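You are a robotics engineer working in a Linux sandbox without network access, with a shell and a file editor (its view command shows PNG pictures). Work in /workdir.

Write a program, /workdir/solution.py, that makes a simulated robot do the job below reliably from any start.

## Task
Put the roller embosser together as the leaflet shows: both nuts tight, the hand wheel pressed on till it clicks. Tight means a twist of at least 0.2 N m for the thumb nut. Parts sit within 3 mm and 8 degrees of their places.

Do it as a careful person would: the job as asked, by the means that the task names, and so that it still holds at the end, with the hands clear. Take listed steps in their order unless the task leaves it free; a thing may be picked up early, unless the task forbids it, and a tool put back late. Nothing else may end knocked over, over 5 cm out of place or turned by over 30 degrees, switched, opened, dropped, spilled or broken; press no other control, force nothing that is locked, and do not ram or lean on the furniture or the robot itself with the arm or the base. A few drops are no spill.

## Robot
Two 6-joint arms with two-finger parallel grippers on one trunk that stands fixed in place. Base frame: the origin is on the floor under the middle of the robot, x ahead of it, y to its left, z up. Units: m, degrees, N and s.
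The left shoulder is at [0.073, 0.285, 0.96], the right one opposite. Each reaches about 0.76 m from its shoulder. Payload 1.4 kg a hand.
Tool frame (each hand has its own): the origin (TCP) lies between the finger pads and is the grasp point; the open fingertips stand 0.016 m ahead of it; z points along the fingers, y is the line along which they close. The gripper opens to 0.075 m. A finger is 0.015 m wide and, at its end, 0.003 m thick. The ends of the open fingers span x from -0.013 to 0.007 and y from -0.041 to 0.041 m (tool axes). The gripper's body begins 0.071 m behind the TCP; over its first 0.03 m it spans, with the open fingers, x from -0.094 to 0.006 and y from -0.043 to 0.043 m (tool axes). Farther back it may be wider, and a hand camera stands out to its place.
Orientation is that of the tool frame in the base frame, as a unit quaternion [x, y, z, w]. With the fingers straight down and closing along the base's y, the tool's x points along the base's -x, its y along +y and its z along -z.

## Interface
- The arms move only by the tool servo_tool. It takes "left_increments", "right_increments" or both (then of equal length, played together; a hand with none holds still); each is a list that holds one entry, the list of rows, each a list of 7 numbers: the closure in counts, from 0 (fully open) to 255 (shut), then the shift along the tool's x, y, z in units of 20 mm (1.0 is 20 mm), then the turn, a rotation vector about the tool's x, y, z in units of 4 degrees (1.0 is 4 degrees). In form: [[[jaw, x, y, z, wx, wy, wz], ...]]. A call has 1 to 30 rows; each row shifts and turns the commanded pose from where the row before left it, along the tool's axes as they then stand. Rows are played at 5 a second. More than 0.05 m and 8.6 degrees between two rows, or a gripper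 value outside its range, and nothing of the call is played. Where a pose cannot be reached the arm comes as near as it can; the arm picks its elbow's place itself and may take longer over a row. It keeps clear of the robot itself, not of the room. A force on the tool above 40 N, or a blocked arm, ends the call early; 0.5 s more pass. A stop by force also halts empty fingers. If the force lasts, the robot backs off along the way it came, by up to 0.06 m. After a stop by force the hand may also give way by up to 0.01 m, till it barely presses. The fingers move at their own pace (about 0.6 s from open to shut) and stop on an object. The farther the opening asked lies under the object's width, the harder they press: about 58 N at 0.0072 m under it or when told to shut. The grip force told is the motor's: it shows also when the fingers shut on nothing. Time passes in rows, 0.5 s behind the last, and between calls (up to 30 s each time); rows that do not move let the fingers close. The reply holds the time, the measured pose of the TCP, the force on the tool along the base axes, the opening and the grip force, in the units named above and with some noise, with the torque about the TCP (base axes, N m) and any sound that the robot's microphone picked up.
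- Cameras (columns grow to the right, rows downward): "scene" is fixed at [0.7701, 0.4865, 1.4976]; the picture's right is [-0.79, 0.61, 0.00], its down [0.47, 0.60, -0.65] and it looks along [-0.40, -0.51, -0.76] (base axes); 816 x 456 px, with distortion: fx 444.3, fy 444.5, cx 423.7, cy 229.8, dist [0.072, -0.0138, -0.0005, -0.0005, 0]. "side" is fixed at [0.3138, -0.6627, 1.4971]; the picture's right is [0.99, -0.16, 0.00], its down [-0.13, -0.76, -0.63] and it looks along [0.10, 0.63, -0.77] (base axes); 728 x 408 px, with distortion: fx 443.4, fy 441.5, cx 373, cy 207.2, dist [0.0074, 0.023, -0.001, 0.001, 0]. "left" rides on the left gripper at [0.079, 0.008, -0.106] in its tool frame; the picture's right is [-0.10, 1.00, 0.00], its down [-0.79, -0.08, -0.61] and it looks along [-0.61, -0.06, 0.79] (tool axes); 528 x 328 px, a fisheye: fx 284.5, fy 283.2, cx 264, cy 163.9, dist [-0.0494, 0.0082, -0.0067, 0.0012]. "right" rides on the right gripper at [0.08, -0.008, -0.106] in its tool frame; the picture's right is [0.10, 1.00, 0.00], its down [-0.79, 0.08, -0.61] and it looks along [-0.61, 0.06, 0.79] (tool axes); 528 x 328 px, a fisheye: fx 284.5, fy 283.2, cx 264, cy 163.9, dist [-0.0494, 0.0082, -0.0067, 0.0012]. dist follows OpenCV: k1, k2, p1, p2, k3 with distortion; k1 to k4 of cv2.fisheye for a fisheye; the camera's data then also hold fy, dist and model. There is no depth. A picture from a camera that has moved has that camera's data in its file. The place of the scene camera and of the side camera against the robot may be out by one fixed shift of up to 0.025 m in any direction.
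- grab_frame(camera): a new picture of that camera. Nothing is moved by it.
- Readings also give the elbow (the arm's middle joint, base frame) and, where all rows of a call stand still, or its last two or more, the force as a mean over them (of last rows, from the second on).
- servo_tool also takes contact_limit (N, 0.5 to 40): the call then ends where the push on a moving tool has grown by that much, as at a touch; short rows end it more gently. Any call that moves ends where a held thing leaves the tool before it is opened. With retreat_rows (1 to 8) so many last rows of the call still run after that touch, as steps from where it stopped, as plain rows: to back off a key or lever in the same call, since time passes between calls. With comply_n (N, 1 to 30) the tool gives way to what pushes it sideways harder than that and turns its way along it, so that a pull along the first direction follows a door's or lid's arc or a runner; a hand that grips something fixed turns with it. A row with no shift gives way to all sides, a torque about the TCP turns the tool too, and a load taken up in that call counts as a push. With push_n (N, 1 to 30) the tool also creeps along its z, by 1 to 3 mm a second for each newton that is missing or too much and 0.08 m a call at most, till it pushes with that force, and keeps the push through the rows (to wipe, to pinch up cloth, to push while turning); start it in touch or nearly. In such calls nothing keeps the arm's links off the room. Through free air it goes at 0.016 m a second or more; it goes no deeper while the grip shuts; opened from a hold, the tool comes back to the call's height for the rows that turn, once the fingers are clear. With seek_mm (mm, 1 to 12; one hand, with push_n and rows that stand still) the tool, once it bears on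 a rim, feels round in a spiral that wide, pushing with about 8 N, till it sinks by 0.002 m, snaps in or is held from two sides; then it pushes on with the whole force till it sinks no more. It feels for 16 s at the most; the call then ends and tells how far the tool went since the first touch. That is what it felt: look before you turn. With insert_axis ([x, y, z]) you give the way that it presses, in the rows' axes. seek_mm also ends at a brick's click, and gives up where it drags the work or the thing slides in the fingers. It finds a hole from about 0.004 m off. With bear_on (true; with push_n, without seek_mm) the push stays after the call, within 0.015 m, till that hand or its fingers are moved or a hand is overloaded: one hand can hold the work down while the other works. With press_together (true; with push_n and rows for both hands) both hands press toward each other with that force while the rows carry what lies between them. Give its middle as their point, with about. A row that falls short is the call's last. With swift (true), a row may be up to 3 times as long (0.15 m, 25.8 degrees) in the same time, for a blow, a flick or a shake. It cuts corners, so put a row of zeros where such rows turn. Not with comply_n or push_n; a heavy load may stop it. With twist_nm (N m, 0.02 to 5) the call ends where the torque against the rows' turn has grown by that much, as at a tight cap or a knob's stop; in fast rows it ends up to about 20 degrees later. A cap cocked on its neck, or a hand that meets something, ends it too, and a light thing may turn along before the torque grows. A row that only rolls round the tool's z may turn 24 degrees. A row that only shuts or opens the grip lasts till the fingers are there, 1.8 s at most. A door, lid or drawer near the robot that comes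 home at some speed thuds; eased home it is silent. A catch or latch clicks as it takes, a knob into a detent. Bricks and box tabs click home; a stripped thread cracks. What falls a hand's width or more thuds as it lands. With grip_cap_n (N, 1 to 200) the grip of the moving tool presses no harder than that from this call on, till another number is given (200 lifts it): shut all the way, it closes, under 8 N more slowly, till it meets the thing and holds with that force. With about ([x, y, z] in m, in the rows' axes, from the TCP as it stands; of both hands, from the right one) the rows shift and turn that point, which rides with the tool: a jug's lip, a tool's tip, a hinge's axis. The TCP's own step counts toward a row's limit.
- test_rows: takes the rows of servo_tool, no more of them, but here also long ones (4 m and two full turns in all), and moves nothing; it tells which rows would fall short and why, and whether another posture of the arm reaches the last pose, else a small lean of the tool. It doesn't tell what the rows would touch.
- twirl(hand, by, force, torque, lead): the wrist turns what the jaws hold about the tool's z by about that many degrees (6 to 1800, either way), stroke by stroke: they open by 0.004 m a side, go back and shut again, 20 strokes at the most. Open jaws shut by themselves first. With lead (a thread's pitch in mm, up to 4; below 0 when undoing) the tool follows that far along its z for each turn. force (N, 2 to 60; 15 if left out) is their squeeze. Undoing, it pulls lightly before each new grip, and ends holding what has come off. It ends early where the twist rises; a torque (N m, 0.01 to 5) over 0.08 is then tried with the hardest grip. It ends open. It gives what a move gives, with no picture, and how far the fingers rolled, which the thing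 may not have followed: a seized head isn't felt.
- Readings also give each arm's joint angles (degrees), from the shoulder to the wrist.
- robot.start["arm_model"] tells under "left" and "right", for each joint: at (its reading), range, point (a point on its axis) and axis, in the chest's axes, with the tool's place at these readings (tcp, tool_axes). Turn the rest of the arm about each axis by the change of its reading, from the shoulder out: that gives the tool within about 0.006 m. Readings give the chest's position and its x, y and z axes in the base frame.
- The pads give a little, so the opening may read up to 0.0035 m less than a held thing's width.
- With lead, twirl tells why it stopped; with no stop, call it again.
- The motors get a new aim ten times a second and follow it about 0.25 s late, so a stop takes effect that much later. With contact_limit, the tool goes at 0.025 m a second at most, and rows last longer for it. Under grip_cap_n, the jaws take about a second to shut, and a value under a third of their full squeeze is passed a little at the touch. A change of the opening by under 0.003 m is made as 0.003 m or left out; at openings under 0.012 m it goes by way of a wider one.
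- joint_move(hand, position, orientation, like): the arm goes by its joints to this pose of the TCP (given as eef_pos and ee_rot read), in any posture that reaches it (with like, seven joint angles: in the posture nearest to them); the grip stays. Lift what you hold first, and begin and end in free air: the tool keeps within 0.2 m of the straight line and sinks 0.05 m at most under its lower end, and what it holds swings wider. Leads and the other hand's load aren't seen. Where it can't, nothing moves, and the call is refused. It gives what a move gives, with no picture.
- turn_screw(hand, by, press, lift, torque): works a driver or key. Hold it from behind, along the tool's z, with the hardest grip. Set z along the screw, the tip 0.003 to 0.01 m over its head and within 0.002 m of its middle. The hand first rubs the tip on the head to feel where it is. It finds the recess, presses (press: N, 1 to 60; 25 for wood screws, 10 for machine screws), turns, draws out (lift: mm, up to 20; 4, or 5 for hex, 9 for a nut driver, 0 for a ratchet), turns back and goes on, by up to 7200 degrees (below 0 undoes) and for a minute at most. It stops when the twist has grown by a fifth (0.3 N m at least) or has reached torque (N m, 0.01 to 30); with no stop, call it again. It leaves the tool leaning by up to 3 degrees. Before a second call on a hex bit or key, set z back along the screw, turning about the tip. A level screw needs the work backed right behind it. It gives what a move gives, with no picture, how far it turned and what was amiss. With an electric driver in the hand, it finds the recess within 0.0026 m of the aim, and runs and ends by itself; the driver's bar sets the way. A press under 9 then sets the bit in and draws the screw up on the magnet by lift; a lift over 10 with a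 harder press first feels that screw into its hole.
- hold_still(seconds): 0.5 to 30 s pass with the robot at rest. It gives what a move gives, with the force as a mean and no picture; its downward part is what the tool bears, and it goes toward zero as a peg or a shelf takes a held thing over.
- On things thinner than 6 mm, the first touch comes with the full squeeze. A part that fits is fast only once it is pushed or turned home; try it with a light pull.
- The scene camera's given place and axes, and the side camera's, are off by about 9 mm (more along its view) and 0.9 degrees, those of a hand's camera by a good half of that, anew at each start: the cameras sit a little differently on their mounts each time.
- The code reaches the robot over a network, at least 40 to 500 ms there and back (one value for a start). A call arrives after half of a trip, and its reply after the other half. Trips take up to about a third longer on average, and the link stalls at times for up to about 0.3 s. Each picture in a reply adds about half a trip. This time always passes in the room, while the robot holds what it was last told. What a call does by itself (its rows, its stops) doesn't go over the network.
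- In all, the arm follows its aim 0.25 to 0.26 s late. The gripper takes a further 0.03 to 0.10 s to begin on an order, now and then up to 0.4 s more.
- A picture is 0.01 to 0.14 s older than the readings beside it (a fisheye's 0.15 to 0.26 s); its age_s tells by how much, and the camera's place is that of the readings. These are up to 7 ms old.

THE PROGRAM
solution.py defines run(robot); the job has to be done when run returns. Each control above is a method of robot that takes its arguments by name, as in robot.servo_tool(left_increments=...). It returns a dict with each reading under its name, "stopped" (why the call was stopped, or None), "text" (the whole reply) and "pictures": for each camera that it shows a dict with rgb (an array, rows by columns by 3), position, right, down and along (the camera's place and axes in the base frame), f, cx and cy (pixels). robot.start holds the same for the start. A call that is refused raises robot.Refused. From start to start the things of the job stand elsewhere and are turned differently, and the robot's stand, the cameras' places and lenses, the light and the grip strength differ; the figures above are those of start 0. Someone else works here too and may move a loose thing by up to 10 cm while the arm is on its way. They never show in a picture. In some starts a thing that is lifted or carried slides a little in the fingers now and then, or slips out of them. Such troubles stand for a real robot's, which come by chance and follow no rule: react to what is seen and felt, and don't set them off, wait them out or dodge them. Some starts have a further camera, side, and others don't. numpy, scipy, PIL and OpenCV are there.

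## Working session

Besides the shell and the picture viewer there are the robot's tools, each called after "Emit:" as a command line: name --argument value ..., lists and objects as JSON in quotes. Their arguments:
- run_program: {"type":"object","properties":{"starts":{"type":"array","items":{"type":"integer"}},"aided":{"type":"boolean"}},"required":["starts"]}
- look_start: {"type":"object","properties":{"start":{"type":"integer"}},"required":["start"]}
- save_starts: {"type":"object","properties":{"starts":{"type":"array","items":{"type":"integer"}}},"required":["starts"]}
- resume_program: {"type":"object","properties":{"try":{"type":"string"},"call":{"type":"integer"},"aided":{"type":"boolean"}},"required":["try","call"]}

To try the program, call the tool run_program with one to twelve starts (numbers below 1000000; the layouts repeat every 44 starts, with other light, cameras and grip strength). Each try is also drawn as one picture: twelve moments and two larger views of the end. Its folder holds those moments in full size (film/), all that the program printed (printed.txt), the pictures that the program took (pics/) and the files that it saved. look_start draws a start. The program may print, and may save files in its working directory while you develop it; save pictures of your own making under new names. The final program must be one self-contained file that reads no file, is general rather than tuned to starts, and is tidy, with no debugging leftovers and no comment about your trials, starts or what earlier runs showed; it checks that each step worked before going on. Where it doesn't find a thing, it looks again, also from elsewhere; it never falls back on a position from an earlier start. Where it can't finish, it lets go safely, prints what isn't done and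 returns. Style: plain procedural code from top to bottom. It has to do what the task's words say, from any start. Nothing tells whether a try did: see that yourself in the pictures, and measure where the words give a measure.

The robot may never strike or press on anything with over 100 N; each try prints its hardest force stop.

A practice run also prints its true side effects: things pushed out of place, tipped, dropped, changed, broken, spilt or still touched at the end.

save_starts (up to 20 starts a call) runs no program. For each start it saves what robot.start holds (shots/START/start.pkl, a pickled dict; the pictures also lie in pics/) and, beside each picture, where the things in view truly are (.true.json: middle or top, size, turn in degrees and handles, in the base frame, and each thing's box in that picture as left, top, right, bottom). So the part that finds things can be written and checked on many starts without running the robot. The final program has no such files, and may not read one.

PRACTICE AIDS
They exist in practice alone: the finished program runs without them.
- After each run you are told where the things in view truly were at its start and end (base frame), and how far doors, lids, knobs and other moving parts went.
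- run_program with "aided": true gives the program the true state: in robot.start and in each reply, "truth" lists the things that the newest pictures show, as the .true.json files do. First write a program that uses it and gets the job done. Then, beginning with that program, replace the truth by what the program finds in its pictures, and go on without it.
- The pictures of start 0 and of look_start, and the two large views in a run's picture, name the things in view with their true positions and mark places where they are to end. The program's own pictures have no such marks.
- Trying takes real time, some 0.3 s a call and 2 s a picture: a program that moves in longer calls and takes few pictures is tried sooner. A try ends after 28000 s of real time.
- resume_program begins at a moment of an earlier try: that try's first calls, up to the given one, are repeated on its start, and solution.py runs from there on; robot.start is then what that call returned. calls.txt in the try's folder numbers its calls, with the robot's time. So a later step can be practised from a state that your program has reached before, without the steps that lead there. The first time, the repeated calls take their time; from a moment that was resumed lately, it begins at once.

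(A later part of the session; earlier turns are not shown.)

```bash
cd /workdir; cat src/a_geom.py src/b_track.py src/c_arm.py src/d_parts.py
```

```text
import cv2
import numpy as np
from scipy.optimize import least_squares
from scipy.spatial import ConvexHull
from scipy.spatial.transform import Rotation

MM = 0.001
BEVEL = 0.8 * MM
X, Y, Z = np.eye(3)


# ---------------------------------------------------------------- poses (4 x 4 matrices)

def pose(rotation=None, position=(0, 0, 0)):
    result = np.eye(4)
    if rotation is not None:
        result[:3, :3] = rotation
    result[:3, 3] = position
    return result


def shift(x=0.0, y=0.0, z=0.0):
    return pose(None, (x, y, z))


def spin(rotation_vector):
    return cv2.Rodrigues(np.asarray(rotation_vector, float))[0]


def turn(axis, degrees):
    return pose(spin(np.asarray(axis) * np.radians(degrees)))


def spin_of(rotation):
    return Rotation.from_matrix(rotation[:3, :3]).as_rotvec()


def inverse(a):
    return pose(a[:3, :3].T, -a[:3, :3].T @ a[:3, 3])


def apply(a, points):
    return np.asarray(points) @ a[:3, :3].T + a[:3, 3]


def unit(vectors):
    return vectors / np.maximum(np.linalg.norm(vectors, axis=-1, keepdims=True), 1e-12)


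def nudged(a, step, pivot=None):
    """Pose a, shifted by step[:3] and turned by step[3:] about the pivot (its own origin by default)."""
    pivot = a[:3, 3] if pivot is None else pivot
    rotation = spin(step[3:6])
    return pose(rotation @ a[:3, :3], pivot + rotation @ (a[:3, 3] - pivot) + step[:3])


def gap(a, b, pivot=None):
    """The step that takes pose a to pose b, as nudged takes it."""
    pivot = a[:3, 3] if pivot is None else pivot
    change = b @ inverse(a)
    return np.r_[apply(change, pivot) - pivot, spin_of(change)]


def apart(a, b):
    """Distance (m) and angle (degrees) between two poses."""
    step = gap(a, b)
    return np.linalg.norm(step[:3]), np.degrees(np.linalg.norm(step[3:]))


def angle_between(u, v):
    return np.degrees(np.arccos(np.clip(unit(u) @ unit(v), -1, 1)))


def heading(vector):
    return np.degrees(np.arctan2(vector[1], vector[0]))


def skew(v):
    return np.array([[0, -v[2], v[1]], [v[2], 0, -v[0]], [-v[1], v[0], 0.0]])


# ---------------------------------------------------------------- shapes made of boxes and rods

def hull_planes(corners):
    return np.unique(ConvexHull(corners).equations.round(7), axis=0)


def distance_to(pieces, points):
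    """How far (at least) each point is from the nearest of the convex pieces; below 0 inside one."""
    return np.min([(points @ planes[:, :3].T + planes[:, 3]).max(-1) for planes in pieces], axis=0)


def blocked(pieces, points, eye, margin=-0.12 * MM, spared=0.0):
    """Which points have a convex piece, grown by the margin, between them and the eye and not just next to them."""
    found = np.zeros(len(points), bool)
    least = spared / np.linalg.norm(points - eye, axis=1)
    for planes in pieces:
        start = planes[:, :3] @ points.T + (planes[:, 3:] - margin)
        slope = (planes[:, :3] @ eye + planes[:, 3] - margin)[:, None] - start
        slope[np.abs(slope) < 1e-12] = 1e-12
        where = -start / slope
        found |= np.maximum(np.where(slope < 0, where, 0).max(0), least) < np.where(slope > 0, where, 1).min(0)
    return found


def circle(axis, centre, radius, count):
    """Points on a circle round a coordinate axis, and their tangents."""
    u, v = np.eye(3)[(axis + 1) % 3], np.eye(3)[(axis + 2) % 3]
    angles = (np.arange(count)[:, None] + 0.5) * 2 * np.pi / count
    return centre + radius * (np.cos(angles) * u + np.sin(angles) * v), np.cos(angles) * v - np.sin(angles) * u


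def spaced(low, high, step):
    count = max(1, int(round((high - low) / step)))
    return low + (np.arange(count) + 0.5) * (high - low) / count


def make_shape(boxes=(), rods=(), holes=(), step=1.0):
    """Boxes (x0, x1, y0, y1, z0, z1), rods (axis, start, length, radius), holes (axis, centre, radius), in mm."""
    boxes = [np.sort(np.reshape(box, (3, 2)) * MM, axis=1) for box in boxes]
    rods = [(axis, np.array(start) * MM, length * MM, radius * MM) for axis, start, length, radius in rods]
    step *= MM
    corners = [np.stack(np.meshgrid(*box), -1).reshape(-1, 3) for box in boxes]
    corners += [np.vstack([circle(axis, start + end * np.eye(3)[axis], radius, 16 + int(radius / MM))[0] for end in (0, length)])
                for axis, start, length, radius in rods]
    pieces = [hull_planes(c) for c in corners]
    points, tangents, asides, skin, normals = [], [], [], [], []
    for box in boxes:
        for axis in range(3):
            u, v = (axis + 1) % 3, (axis + 2) % 3
            for a in box[u]:
                for b in box[v]:
                    line = np.zeros((len(spaced(*box[axis], step)), 3))
                    line[:, axis], line[:, u], line[:, v] = spaced(*box[axis], step), a, b
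                    points.append(line)
                    tangents.append(np.eye(3)[[axis] * len(line)])
                    asides.append(np.eye(3)[[u] * len(line)])
            for side, outward in zip(box[axis], (-1, 1)):
                grid = np.stack(np.meshgrid(spaced(*box[u], 2 * step), spaced(*box[v], 2 * step)), -1).reshape(-1, 2)
                face = np.full((len(grid), 3), side)
                face[:, [u, v]] = grid
                skin.append(face)
                normals.append(outward * np.eye(3)[[axis] * len(face)])
    for axis, start, length, radius in rods:
        along = np.eye(3)[axis]
        for end, outward in ((0, -1), (length, 1)):
            ring, tangent = circle(axis, start + end * along, radius, max(12, int(6.3 * radius / step)))
            points.append(ring)
            tangents.append(tangent)
            asides.append(np.tile(along, (len(ring), 1)))
            for share in (0.5, 0.8):
                skin.append(circle(axis, start + end * along, share * radius, max(6, int(2 * radius / step)))[0])
                normals.append(np.tile(outward * along, (len(skin[-1]), 1)))
        for place in spaced(0, length, 2 * step):
            ring, tangent = circle(axis, start + place * along, radius, max(8, int(3 * radius / step)))
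            skin.append(ring)
            normals.append(np.cross(tangent, along))
    points, tangents, asides = np.vstack(points), np.vstack(tangents), np.vstack(asides)
    across = np.cross(tangents, asides)
    quarters = np.array([a * asides + b * across for a in (-1, 1) for b in (-1, 1)])
    filled = np.array([distance_to(pieces, points + 0.25 * MM * quarter) < 0 for quarter in quarters])
    outward = -(quarters * filled[:, :, None]).sum(0) * (filled.sum(0) == 1)[:, None]
    points, tangents, outward = [values[filled.sum(0) % 2 == 1] for values in (points, tangents, outward)]
    for axis, centre, radius in holes:
        ring, tangent = circle(axis, np.array(centre) * MM, radius * MM, 20)
        points, tangents, outward = np.vstack([points, ring]), np.vstack([tangents, tangent]), np.vstack([outward, 0 * ring])
    skin, normals = np.vstack(skin), np.vstack(normals)
    bare = distance_to(pieces, skin + 0.3 * MM * normals) > 0
    return {"pieces": pieces, "points": points, "tangents": tangents, "outward": outward, "rods": rods, "step": step,
            "corners": np.vstack(corners), "radius": np.linalg.norm(np.vstack(corners), axis=1).max(), "skin": skin[bare], "normals": normals[bare]}


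def outline(shape, eye):
    """Points and tangents on those edges of a shape that are seen from the eye (all in the shape's frame)."""
    points, tangents = [shape["points"]], [shape["tangents"]]
    for axis, start, length, radius in shape["rods"]:
        along = np.eye(3)[axis]
        toward = (eye - start) * (1 - along)
        sine = min(radius / max(np.linalg.norm(toward), 1e-9), 1.0)
        for side in (-1, 1):
            offset = radius * (sine * unit(toward) + side * np.sqrt(1 - sine ** 2) * np.cross(along, unit(toward)))
            points.append(start + offset + spaced(0, length, shape["step"])[:, None] * along)
            tangents.append(np.tile(along, (len(points[-1]), 1)))
    points, tangents = np.vstack(points), np.vstack(tangents)
    seen = ~blocked(shape["pieces"], points, eye)
    sideways = unit(np.cross(shape["tangents"], eye - shape["points"]))
    reach = (sideways * shape["outward"]).sum(1, keepdims=True)
    points[:len(reach)] -= BEVEL * sideways * np.sign(reach) * np.maximum(np.abs(reach) - 1, 0.29 * np.abs(reach))
    return points[seen], tangents[seen]


# ---------------------------------------------------------------- pictures

def project(lens, points, with_slope=False):
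    """Pixels of points given in the frame of a fisheye camera, and optionally d(pixel) / d(point)."""
    x, y, z = points[:, 0], points[:, 1], points[:, 2]
    radius = np.maximum(np.hypot(x, y), 1e-9)
    angle = np.minimum(np.arctan2(radius, z), 1.35)
    k = lens["dist"]
    a2 = angle ** 2
    scale = angle * (1 + a2 * (k[0] + a2 * (k[1] + a2 * (k[2] + a2 * k[3])))) / radius
    focal = np.array([lens["f"], lens["fy"]])
    pixels = points[:, :2] * scale[:, None] * focal + [lens["cx"], lens["cy"]]
    if not with_slope:
        return pixels
    growth = (1 + a2 * (3 * k[0] + a2 * (5 * k[1] + a2 * (7 * k[2] + a2 * 9 * k[3])))) / (radius ** 2 + z ** 2)
    outward = points[:, :2] / radius[:, None]
    slope = np.zeros((len(points), 2, 3))
    slope[:, :, :2] = scale[:, None, None] * np.eye(2) + (growth * z - scale)[:, None, None] * outward[:, :, None] * outward[:, None, :]
    slope[:, :, 2] = -(growth * radius)[:, None] * outward
    return pixels, slope * focal[:, None]


def sight_lines(lens, pixels):
    """Unit directions, in the camera's frame, of the given pixels."""
    flat = (np.reshape(pixels, (-1, 2)) - [lens["cx"], lens["cy"]]) / [lens["f"], lens["fy"]]
    bent = np.maximum(np.linalg.norm(flat, axis=1), 1e-9)
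    angles = np.linspace(0, 1.35, 300)
    table = angles * np.polyval(np.r_[lens["dist"][3::-1], 1], angles ** 2)
    angle = np.interp(bent, table, angles)
    return np.c_[flat * (np.sin(angle) / bent)[:, None], np.cos(angle)]


def sample(image, pixels):
    """The image's values at an array of (column, row) places."""
    flat = np.reshape(pixels, (-1, 2)).astype(np.float32)
    padded = np.resize(flat, ((len(flat) // 1024 + 1) * 1024, 2)).reshape(-1, 1024, 2)
    values = cv2.remap(image, padded, None, cv2.INTER_LINEAR, borderMode=cv2.BORDER_REPLICATE)
    return values.reshape((-1,) + image.shape[2:])[:len(flat)].reshape(pixels.shape[:-1] + image.shape[2:])


def in_picture(view, pixels, border=3):
    rows, columns = view["rgb"].shape[:2]
    return (pixels > border).all(-1) & (pixels < [columns - 1 - border, rows - 1 - border]).all(-1)


def edge_images(rgb):
    """A picture's colour gradients, and the gain that brings their grain to the size 1."""
    light = rgb.astype(np.float32) / 255
    smooth = cv2.GaussianBlur(light ** 1.35, (0, 0), 0.7)
    gradients = np.dstack([cv2.Scharr(smooth, -1, 1, 0), cv2.Scharr(smooth, -1, 0, 1)])
    gain = (cv2.GaussianBlur(light.max(2), (0, 0), 1.5) + 0.05) ** -0.85
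    grain = max(np.median((np.linalg.norm(gradients, axis=2) * gain)[light.max(2) >= min(0.15, light.max())]), 0.2)
    return {"gradients": (gradients * 2000).astype(np.int16), "gain": gain / grain / 2000, "lines": None}


def given_pose(picture):
    axes = np.array([picture["right"], picture["down"], picture["along"]]).T
    return pose(Rotation.from_matrix(axes).as_matrix(), picture["position"])


def line_field(view, blur):
    """For each pixel, the doubled direction of the edge there, as long as the edge is clear (0 to 1)."""
    if view["lines"] is None:
        scaled = view["gradients"] * view["gain"][:, :, None]
        dx, dy = scaled[:, :, :3], scaled[:, :, 3:]
        xx, yy, xy = (dx * dx).sum(2), (dy * dy).sum(2), (dx * dy).sum(2)
        view["lines"] = np.dstack([xx - yy, 2 * xy]) / (xx + yy + 12)[:, :, None]
    return cv2.GaussianBlur(view["lines"], (0, 0), blur)


def drawn_edges(view, in_camera, points, tangents, step):
    """Edge points as a view shows them: places in the camera's frame, pixels, normals and lengths in pixels."""
    points, tangents = apply(in_camera, points), tangents @ in_camera[:3, :3].T
    pixels, slope = project(view["lens"], points, True)
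    along = np.einsum("nij,nj->ni", slope, tangents)
    length = np.linalg.norm(along, axis=1)
    keep = in_picture(view, pixels) & (length * np.linalg.norm(points, axis=1) > 0.15 * view["lens"]["f"]) & (points[:, 2] > 0.01)
    normals = unit(along[keep][:, ::-1] * [1, -1])
    return {"points": points[keep], "pixels": pixels[keep], "normals": normals, "length": np.minimum(length[keep] * step, 4.0),
            "drift": slope[keep], "slope": np.einsum("ni,nij->nj", normals, slope[keep])}


def match_edges(view, edges, reach):
    """For each edge point, how far along its normal the picture's edge lies (pixels), and how sure that is."""
    offsets = np.arange(-reach - 1, reach + 1.01, 0.5)
    normals = edges["normals"][:, None, :]
    places = edges["pixels"][:, None, :] + offsets[:, None] * normals
    aside = 0.6 * normals[..., ::-1] * [1, -1]
    gradients = sample(view["gradients"], places + aside) / np.float32(2) + sample(view["gradients"], places - aside) / np.float32(2)
    dx, dy = gradients[..., :3], gradients[..., 3:]
    nx, ny = normals[..., :1].astype(np.float32), normals[..., 1:].astype(np.float32)
    across, along = np.linalg.norm(dx * nx + dy * ny, axis=2), np.linalg.norm(dx * ny - dy * nx, axis=2)
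    left, middle, right = across[:, :-2], across[:, 1:-1], across[:, 2:]
    strength = middle * sample(view["gain"], places[:, 1:-1])
    peak = (middle >= left) & (middle > right) & (middle > 1.8 * along[:, 1:-1]) & (strength > 1.3)
    sure = peak * strength ** 2 / (strength ** 2 + 16)
    best = np.argmax(sure * np.exp(-0.5 * (offsets[1:-1] / (0.6 * reach)) ** 2), axis=1)
    pick = np.arange(len(best)), best
    bend = np.minimum(left[pick] - 2 * middle[pick] + right[pick], -1e-6)
    return offsets[1:-1][best] + np.clip(0.25 * (left[pick] - right[pick]) / bend, -0.3, 0.3), sure[pick]


# ---------------------------------------------------------------- the arms' kinematics

DOWN = np.diag([-1.0, 1.0, -1.0])
SHOULDER_OUT, UPPER_ARM, WRIST = 0.020, 0.264, 0.074
FOREARM, FOREARM_KINK = np.hypot(0.245, 0.060), np.arctan2(0.060, 0.245)
HAND = np.array([0.044, 0.0, 0.1663])
# Joints: swing, shoulder, elbow, wrist pitch, wrist yaw, roll.
JOINT_LOW = np.radians([-110, -40, 36, -84, -80, -114])
JOINT_HIGH = np.radians([110, 110, 168, 84, 80, 114])
# An arm's error: offsets of the six joints, sag of shoulder, elbow and wrist, shift and tilt of its base.
USUAL_ERROR = np.r_[np.zeros(6), np.radians([0.5, 0, 1.2]), np.zeros(3), np.radians([0, -0.8])]
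ERROR_SPREAD = np.r_[np.radians([0.6, 0.7, 0.8, 3.5, 2, 3, 0.5, 1.2, 0.8]), 0.03, 0.01, 0.01, np.radians([0.3, 0.5])]


def tool_at(arm, joints):
    """Tool poses for joint angles (one set or an array of sets)."""
    swing, shoulder, elbow, pitch, yaw, roll = np.moveaxis(np.asarray(joints, float), -1, 0)
    fore, link = shoulder + elbow - FOREARM_KINK, shoulder + elbow + pitch
    out = SHOULDER_OUT + UPPER_ARM * np.sin(shoulder) + FOREARM * np.sin(fore) + WRIST * np.sin(link)
    up = UPPER_ARM * np.cos(shoulder) + FOREARM * np.cos(fore) + WRIST * np.cos(link)
    rotation = (Rotation.from_euler("ZYX", np.stack([swing, link - np.pi, yaw], -1))
                * Rotation.from_rotvec(-roll[..., None] * Z)).as_matrix() @ DOWN
    tools = np.zeros(np.shape(swing) + (4, 4))
    tools[..., :3, :3], tools[..., 3, 3] = rotation, 1
    tools[..., :3, 3] = arm["shoulder"] + np.stack([out * np.cos(swing), out * np.sin(swing), up], -1) + rotation @ HAND
    return tools


def joints_at(arm, tools):
    """Joint angles for tool poses; for a pose beyond the reach the elbow's angle goes on falling."""
    rotation = tools[..., :3, :3] @ DOWN
    x, y, up = np.moveaxis(tools[..., :3, 3] - tools[..., :3, :3] @ HAND - arm["shoulder"], -1, 0)
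    swing = np.arctan2(y, x)
    cosine, sine = np.cos(swing)[..., None], np.sin(swing)[..., None]
    ahead = cosine * rotation[..., 0, :] + sine * rotation[..., 1, :]
    aside = cosine * rotation[..., 1, :] - sine * rotation[..., 0, :]
    link = np.pi + np.arctan2(ahead[..., 2], rotation[..., 2, 2])
    out, up = np.hypot(x, y) - SHOULDER_OUT - WRIST * np.sin(link), up - WRIST * np.cos(link)
    stretch = (out ** 2 + up ** 2 - UPPER_ARM ** 2 - FOREARM ** 2) / (2 * UPPER_ARM * FOREARM)
    bend = np.arccos(np.clip(stretch, -1, 1))
    shoulder = np.arctan2(out, up) - np.arctan2(FOREARM * np.sin(bend), UPPER_ARM + FOREARM * np.cos(bend))
    elbow = bend + FOREARM_KINK
    return np.stack([swing, shoulder, elbow - 3 * np.maximum(stretch - 1, 0), link - shoulder - elbow,
                     -np.arcsin(np.clip(aside[..., 2], -1, 1)), -np.arctan2(aside[..., 0], aside[..., 1])], -1)


def joint_errors(error, joints):
    """What the readings of the joints miss: a fixed offset each, and sag under the arm's weight."""
    upper, fore, link = np.moveaxis(np.sin(np.cumsum(joints[..., 1:4], -1) - [0, FOREARM_KINK, 0]), -1, 0)
    sag = np.stack([upper + 0.6 * fore + 0.4 * link - 0.9, fore + 0.6 * link - 0.9, link - 0.3], -1) * error[6:9]
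    return error[:6] + sag @ np.eye(6)[1:4]


def base_error(arm, error):
    return nudged(np.eye(4), np.r_[error[9:14], 0], arm["shoulder"])


def true_tool(arm, read, error=None):
    """Where the tool is when it reads so."""
    error = arm["error"] if error is None else error
    joints = joints_at(arm, read)
    return base_error(arm, error) @ tool_at(arm, joints + joint_errors(error, joints))


def read_joints(arm, tools):
    """The joint readings at which the tool truly has these poses."""
    joints = joints_at(arm, inverse(base_error(arm, arm["error"])) @ tools)
    return joints - joint_errors(arm["error"], joints - arm["error"][:6])


def joint_room(arm, tools):
    """How far (degrees) the joint nearest to its end is from it, both as read and in truth."""
    both = np.stack([read_joints(arm, tools), joints_at(arm, tools)])
    return np.degrees(np.minimum(both - JOINT_LOW, JOINT_HIGH - both).min((0, -1)))


def tip_error(arm, error):
    read = tool_at(arm, np.radians([-120 * arm["shoulder"][1] / 3, 25, 90, 60, 0, 0]))
    return (true_tool(arm, read, error) - read)[:3, 3]


def usual_error(arm, wrist_offsets=(0, 0, 0)):
    error = USUAL_ERROR + np.r_[0, 0, 0, wrist_offsets, np.zeros(8)]
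    error[9:12] = -tip_error(arm, error)
    return error


def first_error_weights(arm):
    """The errors are small, and they nearly cancel at the fingertips in the middle of the work space."""
    slopes = np.transpose([tip_error(arm, step) for step in np.eye(14) * 1e-4]) * 1e4
    return np.diag(ERROR_SPREAD ** -2.0) + slopes.T @ slopes / (4 * MM) ** 2


# ---------------------------------------------------------------- the parts of the kit and the gripper (mm)

AXIS_Y, SLOT_X, STUD_Y = 17.5, 80.0, 21.0
BASE_TOP, SILL, POST_TOP, STUD_TOP, PIN_TOP = 12.3, 24.0, 95.0, 111.4, 104.0
FEED_X, FEED_Y, FEED_TOP, FEED_PIN_TOP = 58.0, -34.5, 48.0, 56.5
BASE_HALF = np.array([94, 62.5]) * MM
ROLLERS, COLLAR = ("rubber", "flower"), 7 * MM
MAT_HALF, MAT_RIM, MAT_THICKNESS = np.array([150.0, 380.0]), 6.0, 9.0


def frame_shape():
    """The origin is under the middle of the base; x runs toward the hand wheel, y away from the feed plate."""
    boxes, rods = [(-94, 94, -62, 62.5, 0, BASE_TOP)], []
    for s in (-1, 1):
        boxes.append((s * 73.8, s * 86.2, AXIS_Y - 11.3, AXIS_Y + 11.3, BASE_TOP, SILL))
        boxes.append((s * 52, s * 64, FEED_Y - 11.8, FEED_Y + 11.8, BASE_TOP, FEED_TOP))
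        rods.append((2, (s * FEED_X, FEED_Y, FEED_TOP), FEED_PIN_TOP - FEED_TOP, 1.9))
        for t in (-1, 1):
            boxes.append((s * 73.8, s * 86.2, AXIS_Y + t * 11.3, AXIS_Y + t * 30.1, BASE_TOP, POST_TOP))
            top, radius = (STUD_TOP, 2.8) if s == t else (PIN_TOP, 2.2)
            rods.append((2, (s * SLOT_X, AXIS_Y + t * STUD_Y, POST_TOP), top - POST_TOP, radius))
    return make_shape(boxes, rods, step=2)


def slider_shape(height, upper_groove, lower_groove):
    boxes = [(-9.5, 9.5, -5.5, 5.5, lower_groove - height / 2, height / 2 - upper_groove)]
    for t in (-1, 1):
        boxes.append((-9.5, 9.5, t * 5.5, t * 11, -height / 2, height / 2))
        boxes += [(s * 6.5, s * 9.5, t * 11, t * 16, -height / 2, height / 2) for s in (-1, 1)]
    return make_shape(boxes)


def roller_shape(with_stub):
    rods = [(0, (-92, 0, 0), 189 if with_stub else 184, 4.9), (0, (-49.5, 0, 0), 99, 15),
            (0, (-70, 0, 0), 4.5, 7), (0, (65.5, 0, 0), 4.5, 7)]
    return make_shape([], rods + [(0, (97, 0, 0), 14, 3.8)] * with_stub, step=1.5)


SHAPES = {
    "frame": frame_shape(),
    "half": slider_shape(14, 5, 0),
    "double": slider_shape(30, 5, 5),
    "pad": slider_shape(12, 0, 0),
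    "rubber": roller_shape(True),
    "flower": roller_shape(False),
    "bridge": make_shape([(-68, 68, -12, 12, -3, 3), (68, 92, -30, 30, -3, 3), (-68, -92, -30, 30, -3, 3)], [],
                         [(2, (s * SLOT_X, t * STUD_Y, z), 3.2) for s in (-1, 1) for t in (-1, 1) for z in (-3, 3)], 1.5),
    "feed": make_shape([(-66, 66, -22, 22, -5.5, -1.5), (47, 50, -22, 22, -1.5, 5.5), (-47, -50, -22, 22, -1.5, 5.5)], [],
                       [(2, (s * FEED_X, 0, z), 2.7) for s in (-1, 1) for z in (-5.5, -1.5)], 1.5),
    "nut": make_shape([], [(2, (0, 0, -5), 10, 13)], [(2, (0, 0, z), 2.8) for z in (-5, 5)]),
    "wheel": make_shape([], [(0, (-7, 0, 0), 14, 24)], [(0, (x, 0, 0), 4) for x in (-7, 7)]),
    "mat": make_shape([np.r_[np.outer(MAT_HALF - MAT_RIM, (-1, 1)).ravel(), -0.6, 0]], step=5),
    "ground": make_shape([(-900, 900, -900, 900, -99, -MAT_THICKNESS), np.r_[np.outer(MAT_HALF, (-1, 1)).ravel(), -99, 0]], step=300),
    "rests": make_shape([(50, 112, y - 5, y + 5, 0, 8) for y in (180, 320)] + [(84, 128, y - 5, y + 5, 0, 8) for y in (-320, -220)]
                        + [(x - 3, x + 3, 215, 285, 0, 5) for x in (-111, -77, -32, 2)]
                        + [(x - 3, x + 3, -205, -175, 0, 8) for x in (6, 46)], step=3),
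    "rim": make_shape([np.r_[np.outer(MAT_HALF, (-1, 1)).ravel(), -MAT_THICKNESS, -3.5]], step=15),
    "stand": make_shape([(-100, 163, -450, 450, 700, 863)], step=150),
    "leaflet": make_shape([(0, 310, -380, 320, -100, 0)], step=15),
}
# The leaflet's easel stands somewhere behind this slope.
LEAFLET_ON_MAT = shift(168 * MM, 0, -MAT_THICKNESS * MM) @ turn(Y, -63)
COUNTS = {"frame": 1, "bridge": 1, "rubber": 1, "flower": 1, "feed": 1, "wheel": 1, "pad": 2, "half": 4, "double": 2, "nut": 2}

# Cross sections of a finger: z, the x of its back edge, its thickness. Its front lies at x = 6.
FINGER = np.array([(16, -4.7, 2.6), (8, -13.2, 4.2), (-12, -29.8, 8.0), (-26, -45, 14.0), (-42, -94, 20.7), (-57, -94, 23)])
FINGER_CORNERS = [np.array([(x, y, z) for z, back, thickness in pair for x in (6, back) for y in (0, thickness)]) * MM
                  for pair in (FINGER[[0, 1, 2]], FINGER[[2, 3]], FINGER[[3, 4, 5]])]
FINGER_PIECES = [hull_planes(corners) for corners in FINGER_CORNERS]
GRIPPER_BODY = make_shape([(-96, 8, -48, 48, -100, -56), (-74, -14, -30, 30, -200, -100),
                           (-14, 70, -12, 12, -114, -100), (66, 98, -22, 22, -124, -92)], step=20)


def finger_ridges():
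    """Points along the four long edges of a finger and across its tip."""
    z = np.r_[16:-12:-2, -12:-58:-3]
    back, thickness = [np.interp(-z, -FINGER[:, 0], FINGER[:, k]) for k in (1, 2)]
    ridges = [np.c_[x, y, z] for x in (np.full(len(z), 6), back) for y in (np.zeros(len(z)), thickness)]
    return np.vstack(ridges + [[(x, y, 16) for x in (-2, 0.6, 3.3) for y in (0, 2.6)]]) * MM


FINGER_RIDGES = finger_ridges()


def gripper_shape(opening):
    """Convex pieces and edge points of the gripper in the tool's frame."""
    moved = [planes - np.outer(planes[:, 1], (0, 0, 0, opening / 2)) for planes in FINGER_PIECES]
    points = FINGER_RIDGES + opening / 2 * Y
    return {"pieces": moved + [planes * (1, -1, 1, 1) for planes in moved] + GRIPPER_BODY["pieces"],
            "points": np.vstack([points, points * (1, -1, 1), GRIPPER_BODY["points"], GRIPPER_BODY["corners"]])}


def finger_edges(opening):
    """Points and tangents on the outline that the fingers show to their own camera."""
    outer = np.array([(6, 0, 16), (6, 2.6, 16), (6, 8.0, -12), (6, 19.8, -40)])
    inner = np.array([(-4.7, 0, 16), (-13.2, 0, 8), (-26.5, 0.4, -8), (-36, 0.9, -20)])
    points, tangents = [], []
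    for line in (outer, inner) if opening > 0.03 else (outer,):
        for a, b in zip(line[:-1], line[1:]):
            places = spaced(0, np.linalg.norm(b - a), 0.8)
            points.append((a + places[:, None] * unit(b - a)) * MM + opening / 2 * Y)
            tangents.append(np.tile(unit(b - a), (len(places), 1)))
    points, tangents = np.vstack(points), np.vstack(tangents)
    return np.vstack([points, points * (1, -1, 1)]), np.vstack([tangents, tangents * (1, -1, 1)])
```

```bash
cd /workdir; cat src/e_fit.py src/f_find.py
```

```text
# ---------------------------------------------------------------- fitting shapes to the views

def spread_of(metres, degrees, axes=np.eye(3)):
    """The covariance of a pose that is known so well along and about the given axes."""
    both = np.kron(np.eye(2), axes)
    return both @ np.diag(np.r_[np.ones(3) * metres, np.radians(np.ones(3) * degrees)] ** 2) @ both.T


def make_thing(kind, where, spread=None):
    return {"kind": kind, "shape": SHAPES[kind], "pose": where, "spread": spread, "seat": None, "unsure": False, "misses": 0}


STAND = make_thing("stand", np.eye(4))


def make_view(arm, picture, opening):
    view = {"rgb": picture["rgb"], "lens": {key: picture[key] for key in ("f", "fy", "cx", "cy", "dist")}, "arm": arm,
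            "opening": opening, "read": given_pose(picture) @ inverse(arm["given mount"]), **edge_images(picture["rgb"])}
    view["camera"] = expected_camera(view)
    return view


def expected_camera(view, step=np.zeros(14)):
    arm = view["arm"]
    return true_tool(arm, view["read"], arm["error"] + step) @ arm["mount"]


def hidden(view, points, others):
    """Which points the gripper or one of the other things covers."""
    mount, eye = view["arm"]["mount"], view["camera"][:3, 3]
    in_tool = apply(mount @ inverse(view["camera"]), points)
    covered = blocked(gripper_shape(view["opening"])["pieces"][:7], in_tool, mount[:3, 3], 0.7 * MM, 1.2 * MM)
    lines = unit(points - eye)
    for other in list(others) + [STAND] * int(eye[0] < 0.17):
        near = (np.linalg.norm(np.cross(lines, other["pose"][:3, 3] - eye), axis=1) < other["shape"]["radius"] + MM) & ~covered
        if near.any() and other["kind"] != "mat":
            back = inverse(other["pose"])
            covered[near] = blocked(other["shape"]["pieces"], apply(back, points[near]), apply(back, eye), 0.4 * MM, 1.5 * MM)
    return covered


def visible_outline(view, thing, others):
    """The points and tangents, in the thing's frame, of the edges that the view can show."""
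    where = inverse(view["camera"]) @ thing["pose"]
    points, tangents = outline(thing["shape"], inverse(where)[:3, 3])
    keep = in_picture(view, project(view["lens"], apply(where, points)), -20)
    keep[keep] = ~hidden(view, apply(thing["pose"], points[keep]), [other for other in others if other is not thing])
    return points[keep], tangents[keep]


def edges_of(view, thing, points, tangents):
    return drawn_edges(view, inverse(view["camera"]) @ thing["pose"], points, tangents, thing["shape"]["step"])


def edge_terms(view, edges, reach):
    """How far each edge point has to move, its weight, and how well the picture already bears it out."""
    offsets, sure = match_edges(view, edges, reach)
    weights = 0.5 * sure * edges["length"] / (1 + (offsets / (0.3 * reach)) ** 2) ** 2
    return offsets, weights, sure * np.exp(-0.5 * (offsets / 0.8) ** 2)


def adjust(views, things, reaches, others=(), cameras=None, learn=()):
    """Moves the things, the cameras (if their spread is given) and the errors of the arms in learn till the edges fit.

    Each thing gets the spread of the fit, the length of its edges in view (pixels) and the share of them that is borne out."""
    first_camera, first_arm = 6 * len(things), 6 * (len(things) + len(views))
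    priors = [(thing.get("expected", thing["pose"]), np.linalg.inv(thing["spread"])) for thing in things]
    errors, outlines = [arm["error"] for arm in learn], {}
    for turn_number, reach in enumerate(reaches):
        size = first_arm + 14 * len(learn)
        matrix, pull = np.eye(size) * 1e-6, np.zeros(size)

        def add(columns, slopes, weights, wanted):
            weighted = slopes.T * weights if weights.ndim == 1 else slopes.T @ weights
            matrix[np.ix_(columns, columns)] += weighted @ slopes
            pull[columns] += weighted @ wanted

        for j, thing in enumerate(things):
            own = np.arange(6 * j, 6 * j + 6)
            add(own, np.eye(6), priors[j][1], gap(thing["pose"], priors[j][0]))
            lengths, borne = 1e-9, 0.0
            for i, view in enumerate(views):
                if turn_number % 3 == 0:
                    outlines[i, j] = visible_outline(view, thing, others)
                edges = edges_of(view, thing, *outlines[i, j])
                if len(edges["points"]) > 5:
                    offsets, weights, agrees = edge_terms(view, edges, reach)
                    lengths, borne = lengths + edges["length"].sum(), borne + agrees @ edges["length"]
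                    eye = view["camera"]
                    slopes, points = edges["slope"] @ eye[:3, :3].T, apply(eye, edges["points"])
                    slopes = np.c_[slopes, np.cross(points - thing["pose"][:3, 3], slopes), -slopes, -np.cross(points - eye[:3, 3], slopes)]
                    columns = own if cameras is None else np.r_[own, first_camera + 6 * i + np.arange(6)]
                    add(columns, slopes[:, :len(columns)], weights, offsets)
            thing["seen"], thing["support"] = lengths, borne / lengths
        for i, view in enumerate(() if cameras is None else views):
            expected, columns, slopes = expected_camera(view), first_camera + 6 * i + np.arange(6), np.eye(6)
            for k, arm in enumerate(learn):
                if arm is view["arm"]:
                    columns = np.r_[columns, first_arm + 14 * k + np.arange(14)]
                    slopes = np.c_[slopes, np.transpose([gap(expected, expected_camera(view, step)) for step in np.eye(14) * 1e-4]) * -1e4]
            add(columns, slopes, np.linalg.inv(cameras), gap(view["camera"], expected))
        for k, arm in enumerate(learn):
            add(first_arm + 14 * k + np.arange(14), np.eye(14), arm["error weights"], errors[k] - arm["error"])
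        spreads = np.linalg.inv(matrix)
        step = spreads @ pull
        for j, thing in enumerate(things):
            thing["pose"] = nudged(thing["pose"], step[6 * j:6 * j + 6])
            thing["fit spread"] = spreads[6 * j:6 * j + 6, 6 * j:6 * j + 6]
        for i, view in enumerate(views):
            view["camera"] = nudged(view["camera"], step[first_camera + 6 * i:][:6])
        for k, arm in enumerate(learn):
            own = slice(first_arm + 14 * k, first_arm + 14 * k + 14)
            arm["error"], arm["fit weights"] = arm["error"] + step[own], np.linalg.inv(spreads[own, own])


def agreement(field, pixels, normals):
    """How well a line field bears out edges at these pixels (-1 to 1)."""
    found = sample(field, pixels)
    return found[..., 0] * (normals[..., 0] ** 2 - normals[..., 1] ** 2) + found[..., 1] * 2 * normals[..., 0] * normals[..., 1]


def find_mount(arm, views):
    """Finds where the camera sits on its hand from the fingers' outline. Returns the share of it that fits."""
    def edges_in(view, mount):
        return drawn_edges(view, inverse(mount), *finger_edges(view["opening"]), 0.8 * MM)

    mount = arm["given mount"]
    moves = np.stack(np.meshgrid(*[np.arange(-14, 14.1, 1.5) * MM] * 3), -1).reshape(-1, 3)
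    scores = -np.linalg.norm(moves, axis=1)
    for view in views:
        edges = {key: values[::4] for key, values in edges_in(view, mount).items()}
        pixels = project(view["lens"], (edges["points"] - (moves @ mount[:3, :3])[:, None]).reshape(-1, 3))
        scores = scores + agreement(line_field(view, 1.5), pixels.reshape(len(moves), -1, 2), edges["normals"]).mean(1)
    mount = shift(*moves[np.argmax(scores)]) @ mount
    for reach in (5, 4, 3, 3, 2, 2):
        matrix = np.linalg.inv(spread_of(6 * MM, 0.4))
        pull, support = matrix @ gap(mount, arm["given mount"]), []
        for view in views:
            edges = edges_in(view, mount)
            offsets, weights, agrees = edge_terms(view, edges, reach)
            slopes = -np.c_[edges["slope"] @ mount[:3, :3].T, np.cross(edges["points"], edges["slope"]) @ mount[:3, :3].T]
            matrix, pull = matrix + slopes.T * weights @ slopes / len(views), pull + slopes.T @ (weights * offsets) / len(views)
            support.append(agrees.mean())
        mount = nudged(mount, np.linalg.solve(matrix, pull))
    arm["mount"] = mount
    return max(support)


def thinned(edges, count):
    """So many of the edge points, evenly spread along the edges."""
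    total = np.cumsum(edges["length"])
    chosen = np.searchsorted(total, spaced(0, total[-1], total[-1] / count))
    return {key: values[chosen] for key, values in edges.items()}


def search_step(shown, pivot, spread, count=700):
    """The small step of things that best brings their edges onto the lines of the views. Shown holds views with edges."""
    rng, root, groups = np.random.default_rng(0), np.linalg.cholesky(spread), []
    for view, edges in shown:
        if edges["length"].sum() > 40:
            edges = thinned(edges, 120)
            drift = edges["drift"] @ view["camera"][:3, :3].T
            drift = np.dstack([drift, np.cross((apply(view["camera"], edges["points"]) - pivot)[:, None], drift)])
            groups.append((line_field(view, 2.0), edges, (drift @ root).reshape(-1, 6)))
    tries = np.vstack([np.zeros(6), rng.normal(size=(2 * count, 6))])
    for shrink in (0.5, 0.3, 0.18, 0.1, 0):
        scores = -0.004 * (tries ** 2).sum(1)
        for field, edges, drift in groups:
            scores += agreement(field, edges["pixels"] + (tries @ drift.T).reshape(len(tries), -1, 2), edges["normals"]).mean(1) / len(groups)
        best = tries[np.argsort(-scores)[:15]]
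        tries = np.vstack([best, best[rng.integers(15, size=count // 2)] + shrink * rng.normal(size=(count // 2, 6))])
    return root @ best[0]


def search_camera(view, things, others, spread):
    """Roughly aligns a view's camera with things whose places are known. The spread is that of the tool."""
    pivot = (view["camera"] @ inverse(view["arm"]["mount"]))[:3, 3]
    parts = [edges_of(view, thing, *visible_outline(view, thing, others)) for thing in things]
    edges = {key: np.concatenate([part[key] for part in parts]) for key in parts[0]}
    view["camera"] = nudged(view["camera"], -search_step([(view, edges)], pivot, spread), pivot)


def search_thing(views, thing, others):
    """Roughly aligns a thing with the views, within its spread."""
    shown = [(view, edges_of(view, thing, *visible_outline(view, thing, others))) for view in views]
    thing["pose"] = nudged(thing["pose"], search_step(shown, thing["pose"][:3, 3], thing["spread"]))


# ---------------------------------------------------------------- finding the mat

TABLE_GUESS = 0.75
CAMERA_SPREAD = spread_of(1.2 * MM, 0.3)


def on_plane(camera, lines, height):
    """Where a camera's sight lines meet a level plane."""
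    lines = lines @ camera[:3, :3].T
    return camera[:3, 3] + lines * ((height - camera[2, 3]) / np.minimum(lines[:, 2], -0.02))[:, None]


def balanced(view):
    """The picture's colours as shares of the table top's."""
    return cv2.GaussianBlur(view["rgb"], (0, 0), 0.9) / view["arm"]["white"].astype(np.float32)


def looks_green(colours):
    red, green, blue = np.moveaxis(colours, -1, 0)
    return (green > 1.15 * red) & (red > 0.42 * green) & (blue < 1.05 * green) & (green > 0.13) & (green < 0.65)


def table_samples(view):
    """A grid of pixels that may show the table, with their colours."""
    rows, columns = view["rgb"].shape[:2]
    pixels = np.stack(np.meshgrid(np.arange(2, columns, 3), np.arange(2, rows, 3)), -1).reshape(-1, 2)
    x, y, _ = on_plane(view["camera"], sight_lines(view["lens"], pixels), TABLE_GUESS).T
    pixels = pixels[(x > 0.08) & (x < 0.85) & (np.abs(y) < 0.75)]
    return pixels, cv2.GaussianBlur(view["rgb"], (0, 0), 1.0)[pixels[:, 1], pixels[:, 0]].astype(float)


def find_white(arm, views):
    """Takes the table top as this camera's white; where it is overexposed, goes by the mat."""
    colours = np.vstack([table_samples(view)[1] for view in views])
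    least = colours.min(1)
    white = np.median(colours[(least > 0.45 * colours.max(1)) & (least > 0.5 * np.percentile(least, 95)) & (colours[:, 1] > 0.7 * colours[:, 0])], axis=0)
    green = looks_green(colours / white)
    if white.max() > 240 and green.sum() > 100:
        white = np.maximum(white, np.median(colours[green], axis=0) / (0.27, 0.40, 0.345))
    arm["white"] = white


def find_mat(views):
    """A first pose of the mat and first tilts of the hands: green has to lie on the mat, and bare table beside it."""
    rng, groups = np.random.default_rng(0), []
    for view in views:
        pixels, colours = table_samples(view)
        colours = colours / view["arm"]["white"]
        mask = cv2.morphologyEx(looks_green(balanced(view)).astype(np.uint8), cv2.MORPH_OPEN, np.ones((5, 5)))
        green = mask[pixels[:, 1], pixels[:, 0]] > 0
        bare = (colours.min(1) > 0.65) & (colours.max(1) < 1.2 * colours.min(1))
        if green.sum() > 100:
            chosen = np.r_[rng.permutation(np.flatnonzero(green))[:900], rng.permutation(np.flatnonzero(bare))[:900]]
            groups.append((view, sight_lines(view["lens"], pixels[chosen]), np.where(green[chosen], 1.0, -0.5)))
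    if not groups:
        return None
    arms = list({view["arm"]["hand"]: view["arm"] for view in views}.values())
    inner = (MAT_HALF - MAT_RIM / 2) * MM

    def misfit(values, softness):
        for k, arm in enumerate(arms):
            arm["error"] = usual_error(arm, values[4 + 3 * k:7 + 3 * k])
        found = [values[4:] / 0.05, [(values[2] - TABLE_GUESS) / 0.03]]
        for view, lines, signs in groups:
            points = (on_plane(expected_camera(view), lines, values[2]) - values[:3]) @ spin(values[3] * Z)
            wrong = np.maximum((np.abs(points[:, :2]) - inner).max(1) * np.sign(signs), 0) / softness
            found.append(np.abs(signs) * wrong / np.sqrt(1 + wrong ** 2))
        return np.concatenate(found)

    middle = np.vstack([on_plane(view["camera"], lines[signs > 0], TABLE_GUESS) for view, lines, signs in groups])
    values = np.r_[np.percentile(middle[:, :2], (3, 97), axis=0).mean(0), TABLE_GUESS, np.zeros(1 + 3 * len(arms))]
    for softness in (0.04, 0.015, 0.006):
        values = least_squares(misfit, values, args=(softness,), x_scale=0.01, max_nfev=8, ftol=1e-3).x
    misfit(values, 1)
    for view in views:
        view["camera"] = expected_camera(view)
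    return make_thing("mat", pose(spin(values[3] * Z), values[:3]), spread_of(0.03, (0.001, 0.001, 5)))


def align_with_mat(views, mat, arms):
    """Fits the mat, the cameras and the arms' errors to the edge of the green, in pictures that show no other edge near it."""
    reds = [np.clip(balanced(view)[:, :, :1], 0.3, 0.7) for view in views]
    plain = [dict(view, **edge_images((255 * np.dstack([red] * 3)).astype(np.uint8))) for view, red in zip(views, reds)]
    for spread in (spread_of(4 * MM, 1.5), spread_of(3 * MM, 0.8)):
        for view in plain:
            view["camera"] = expected_camera(view)
            search_camera(view, [mat], [], spread)
        for arm in arms:
            arm["error"] = usual_error(arm)
        adjust(plain, [mat], (4, 7, 6, 5, 4, 3, 3), [], CAMERA_SPREAD, arms)
    for view, fitted in zip(views, plain):
        view["camera"] = fitted["camera"]
```

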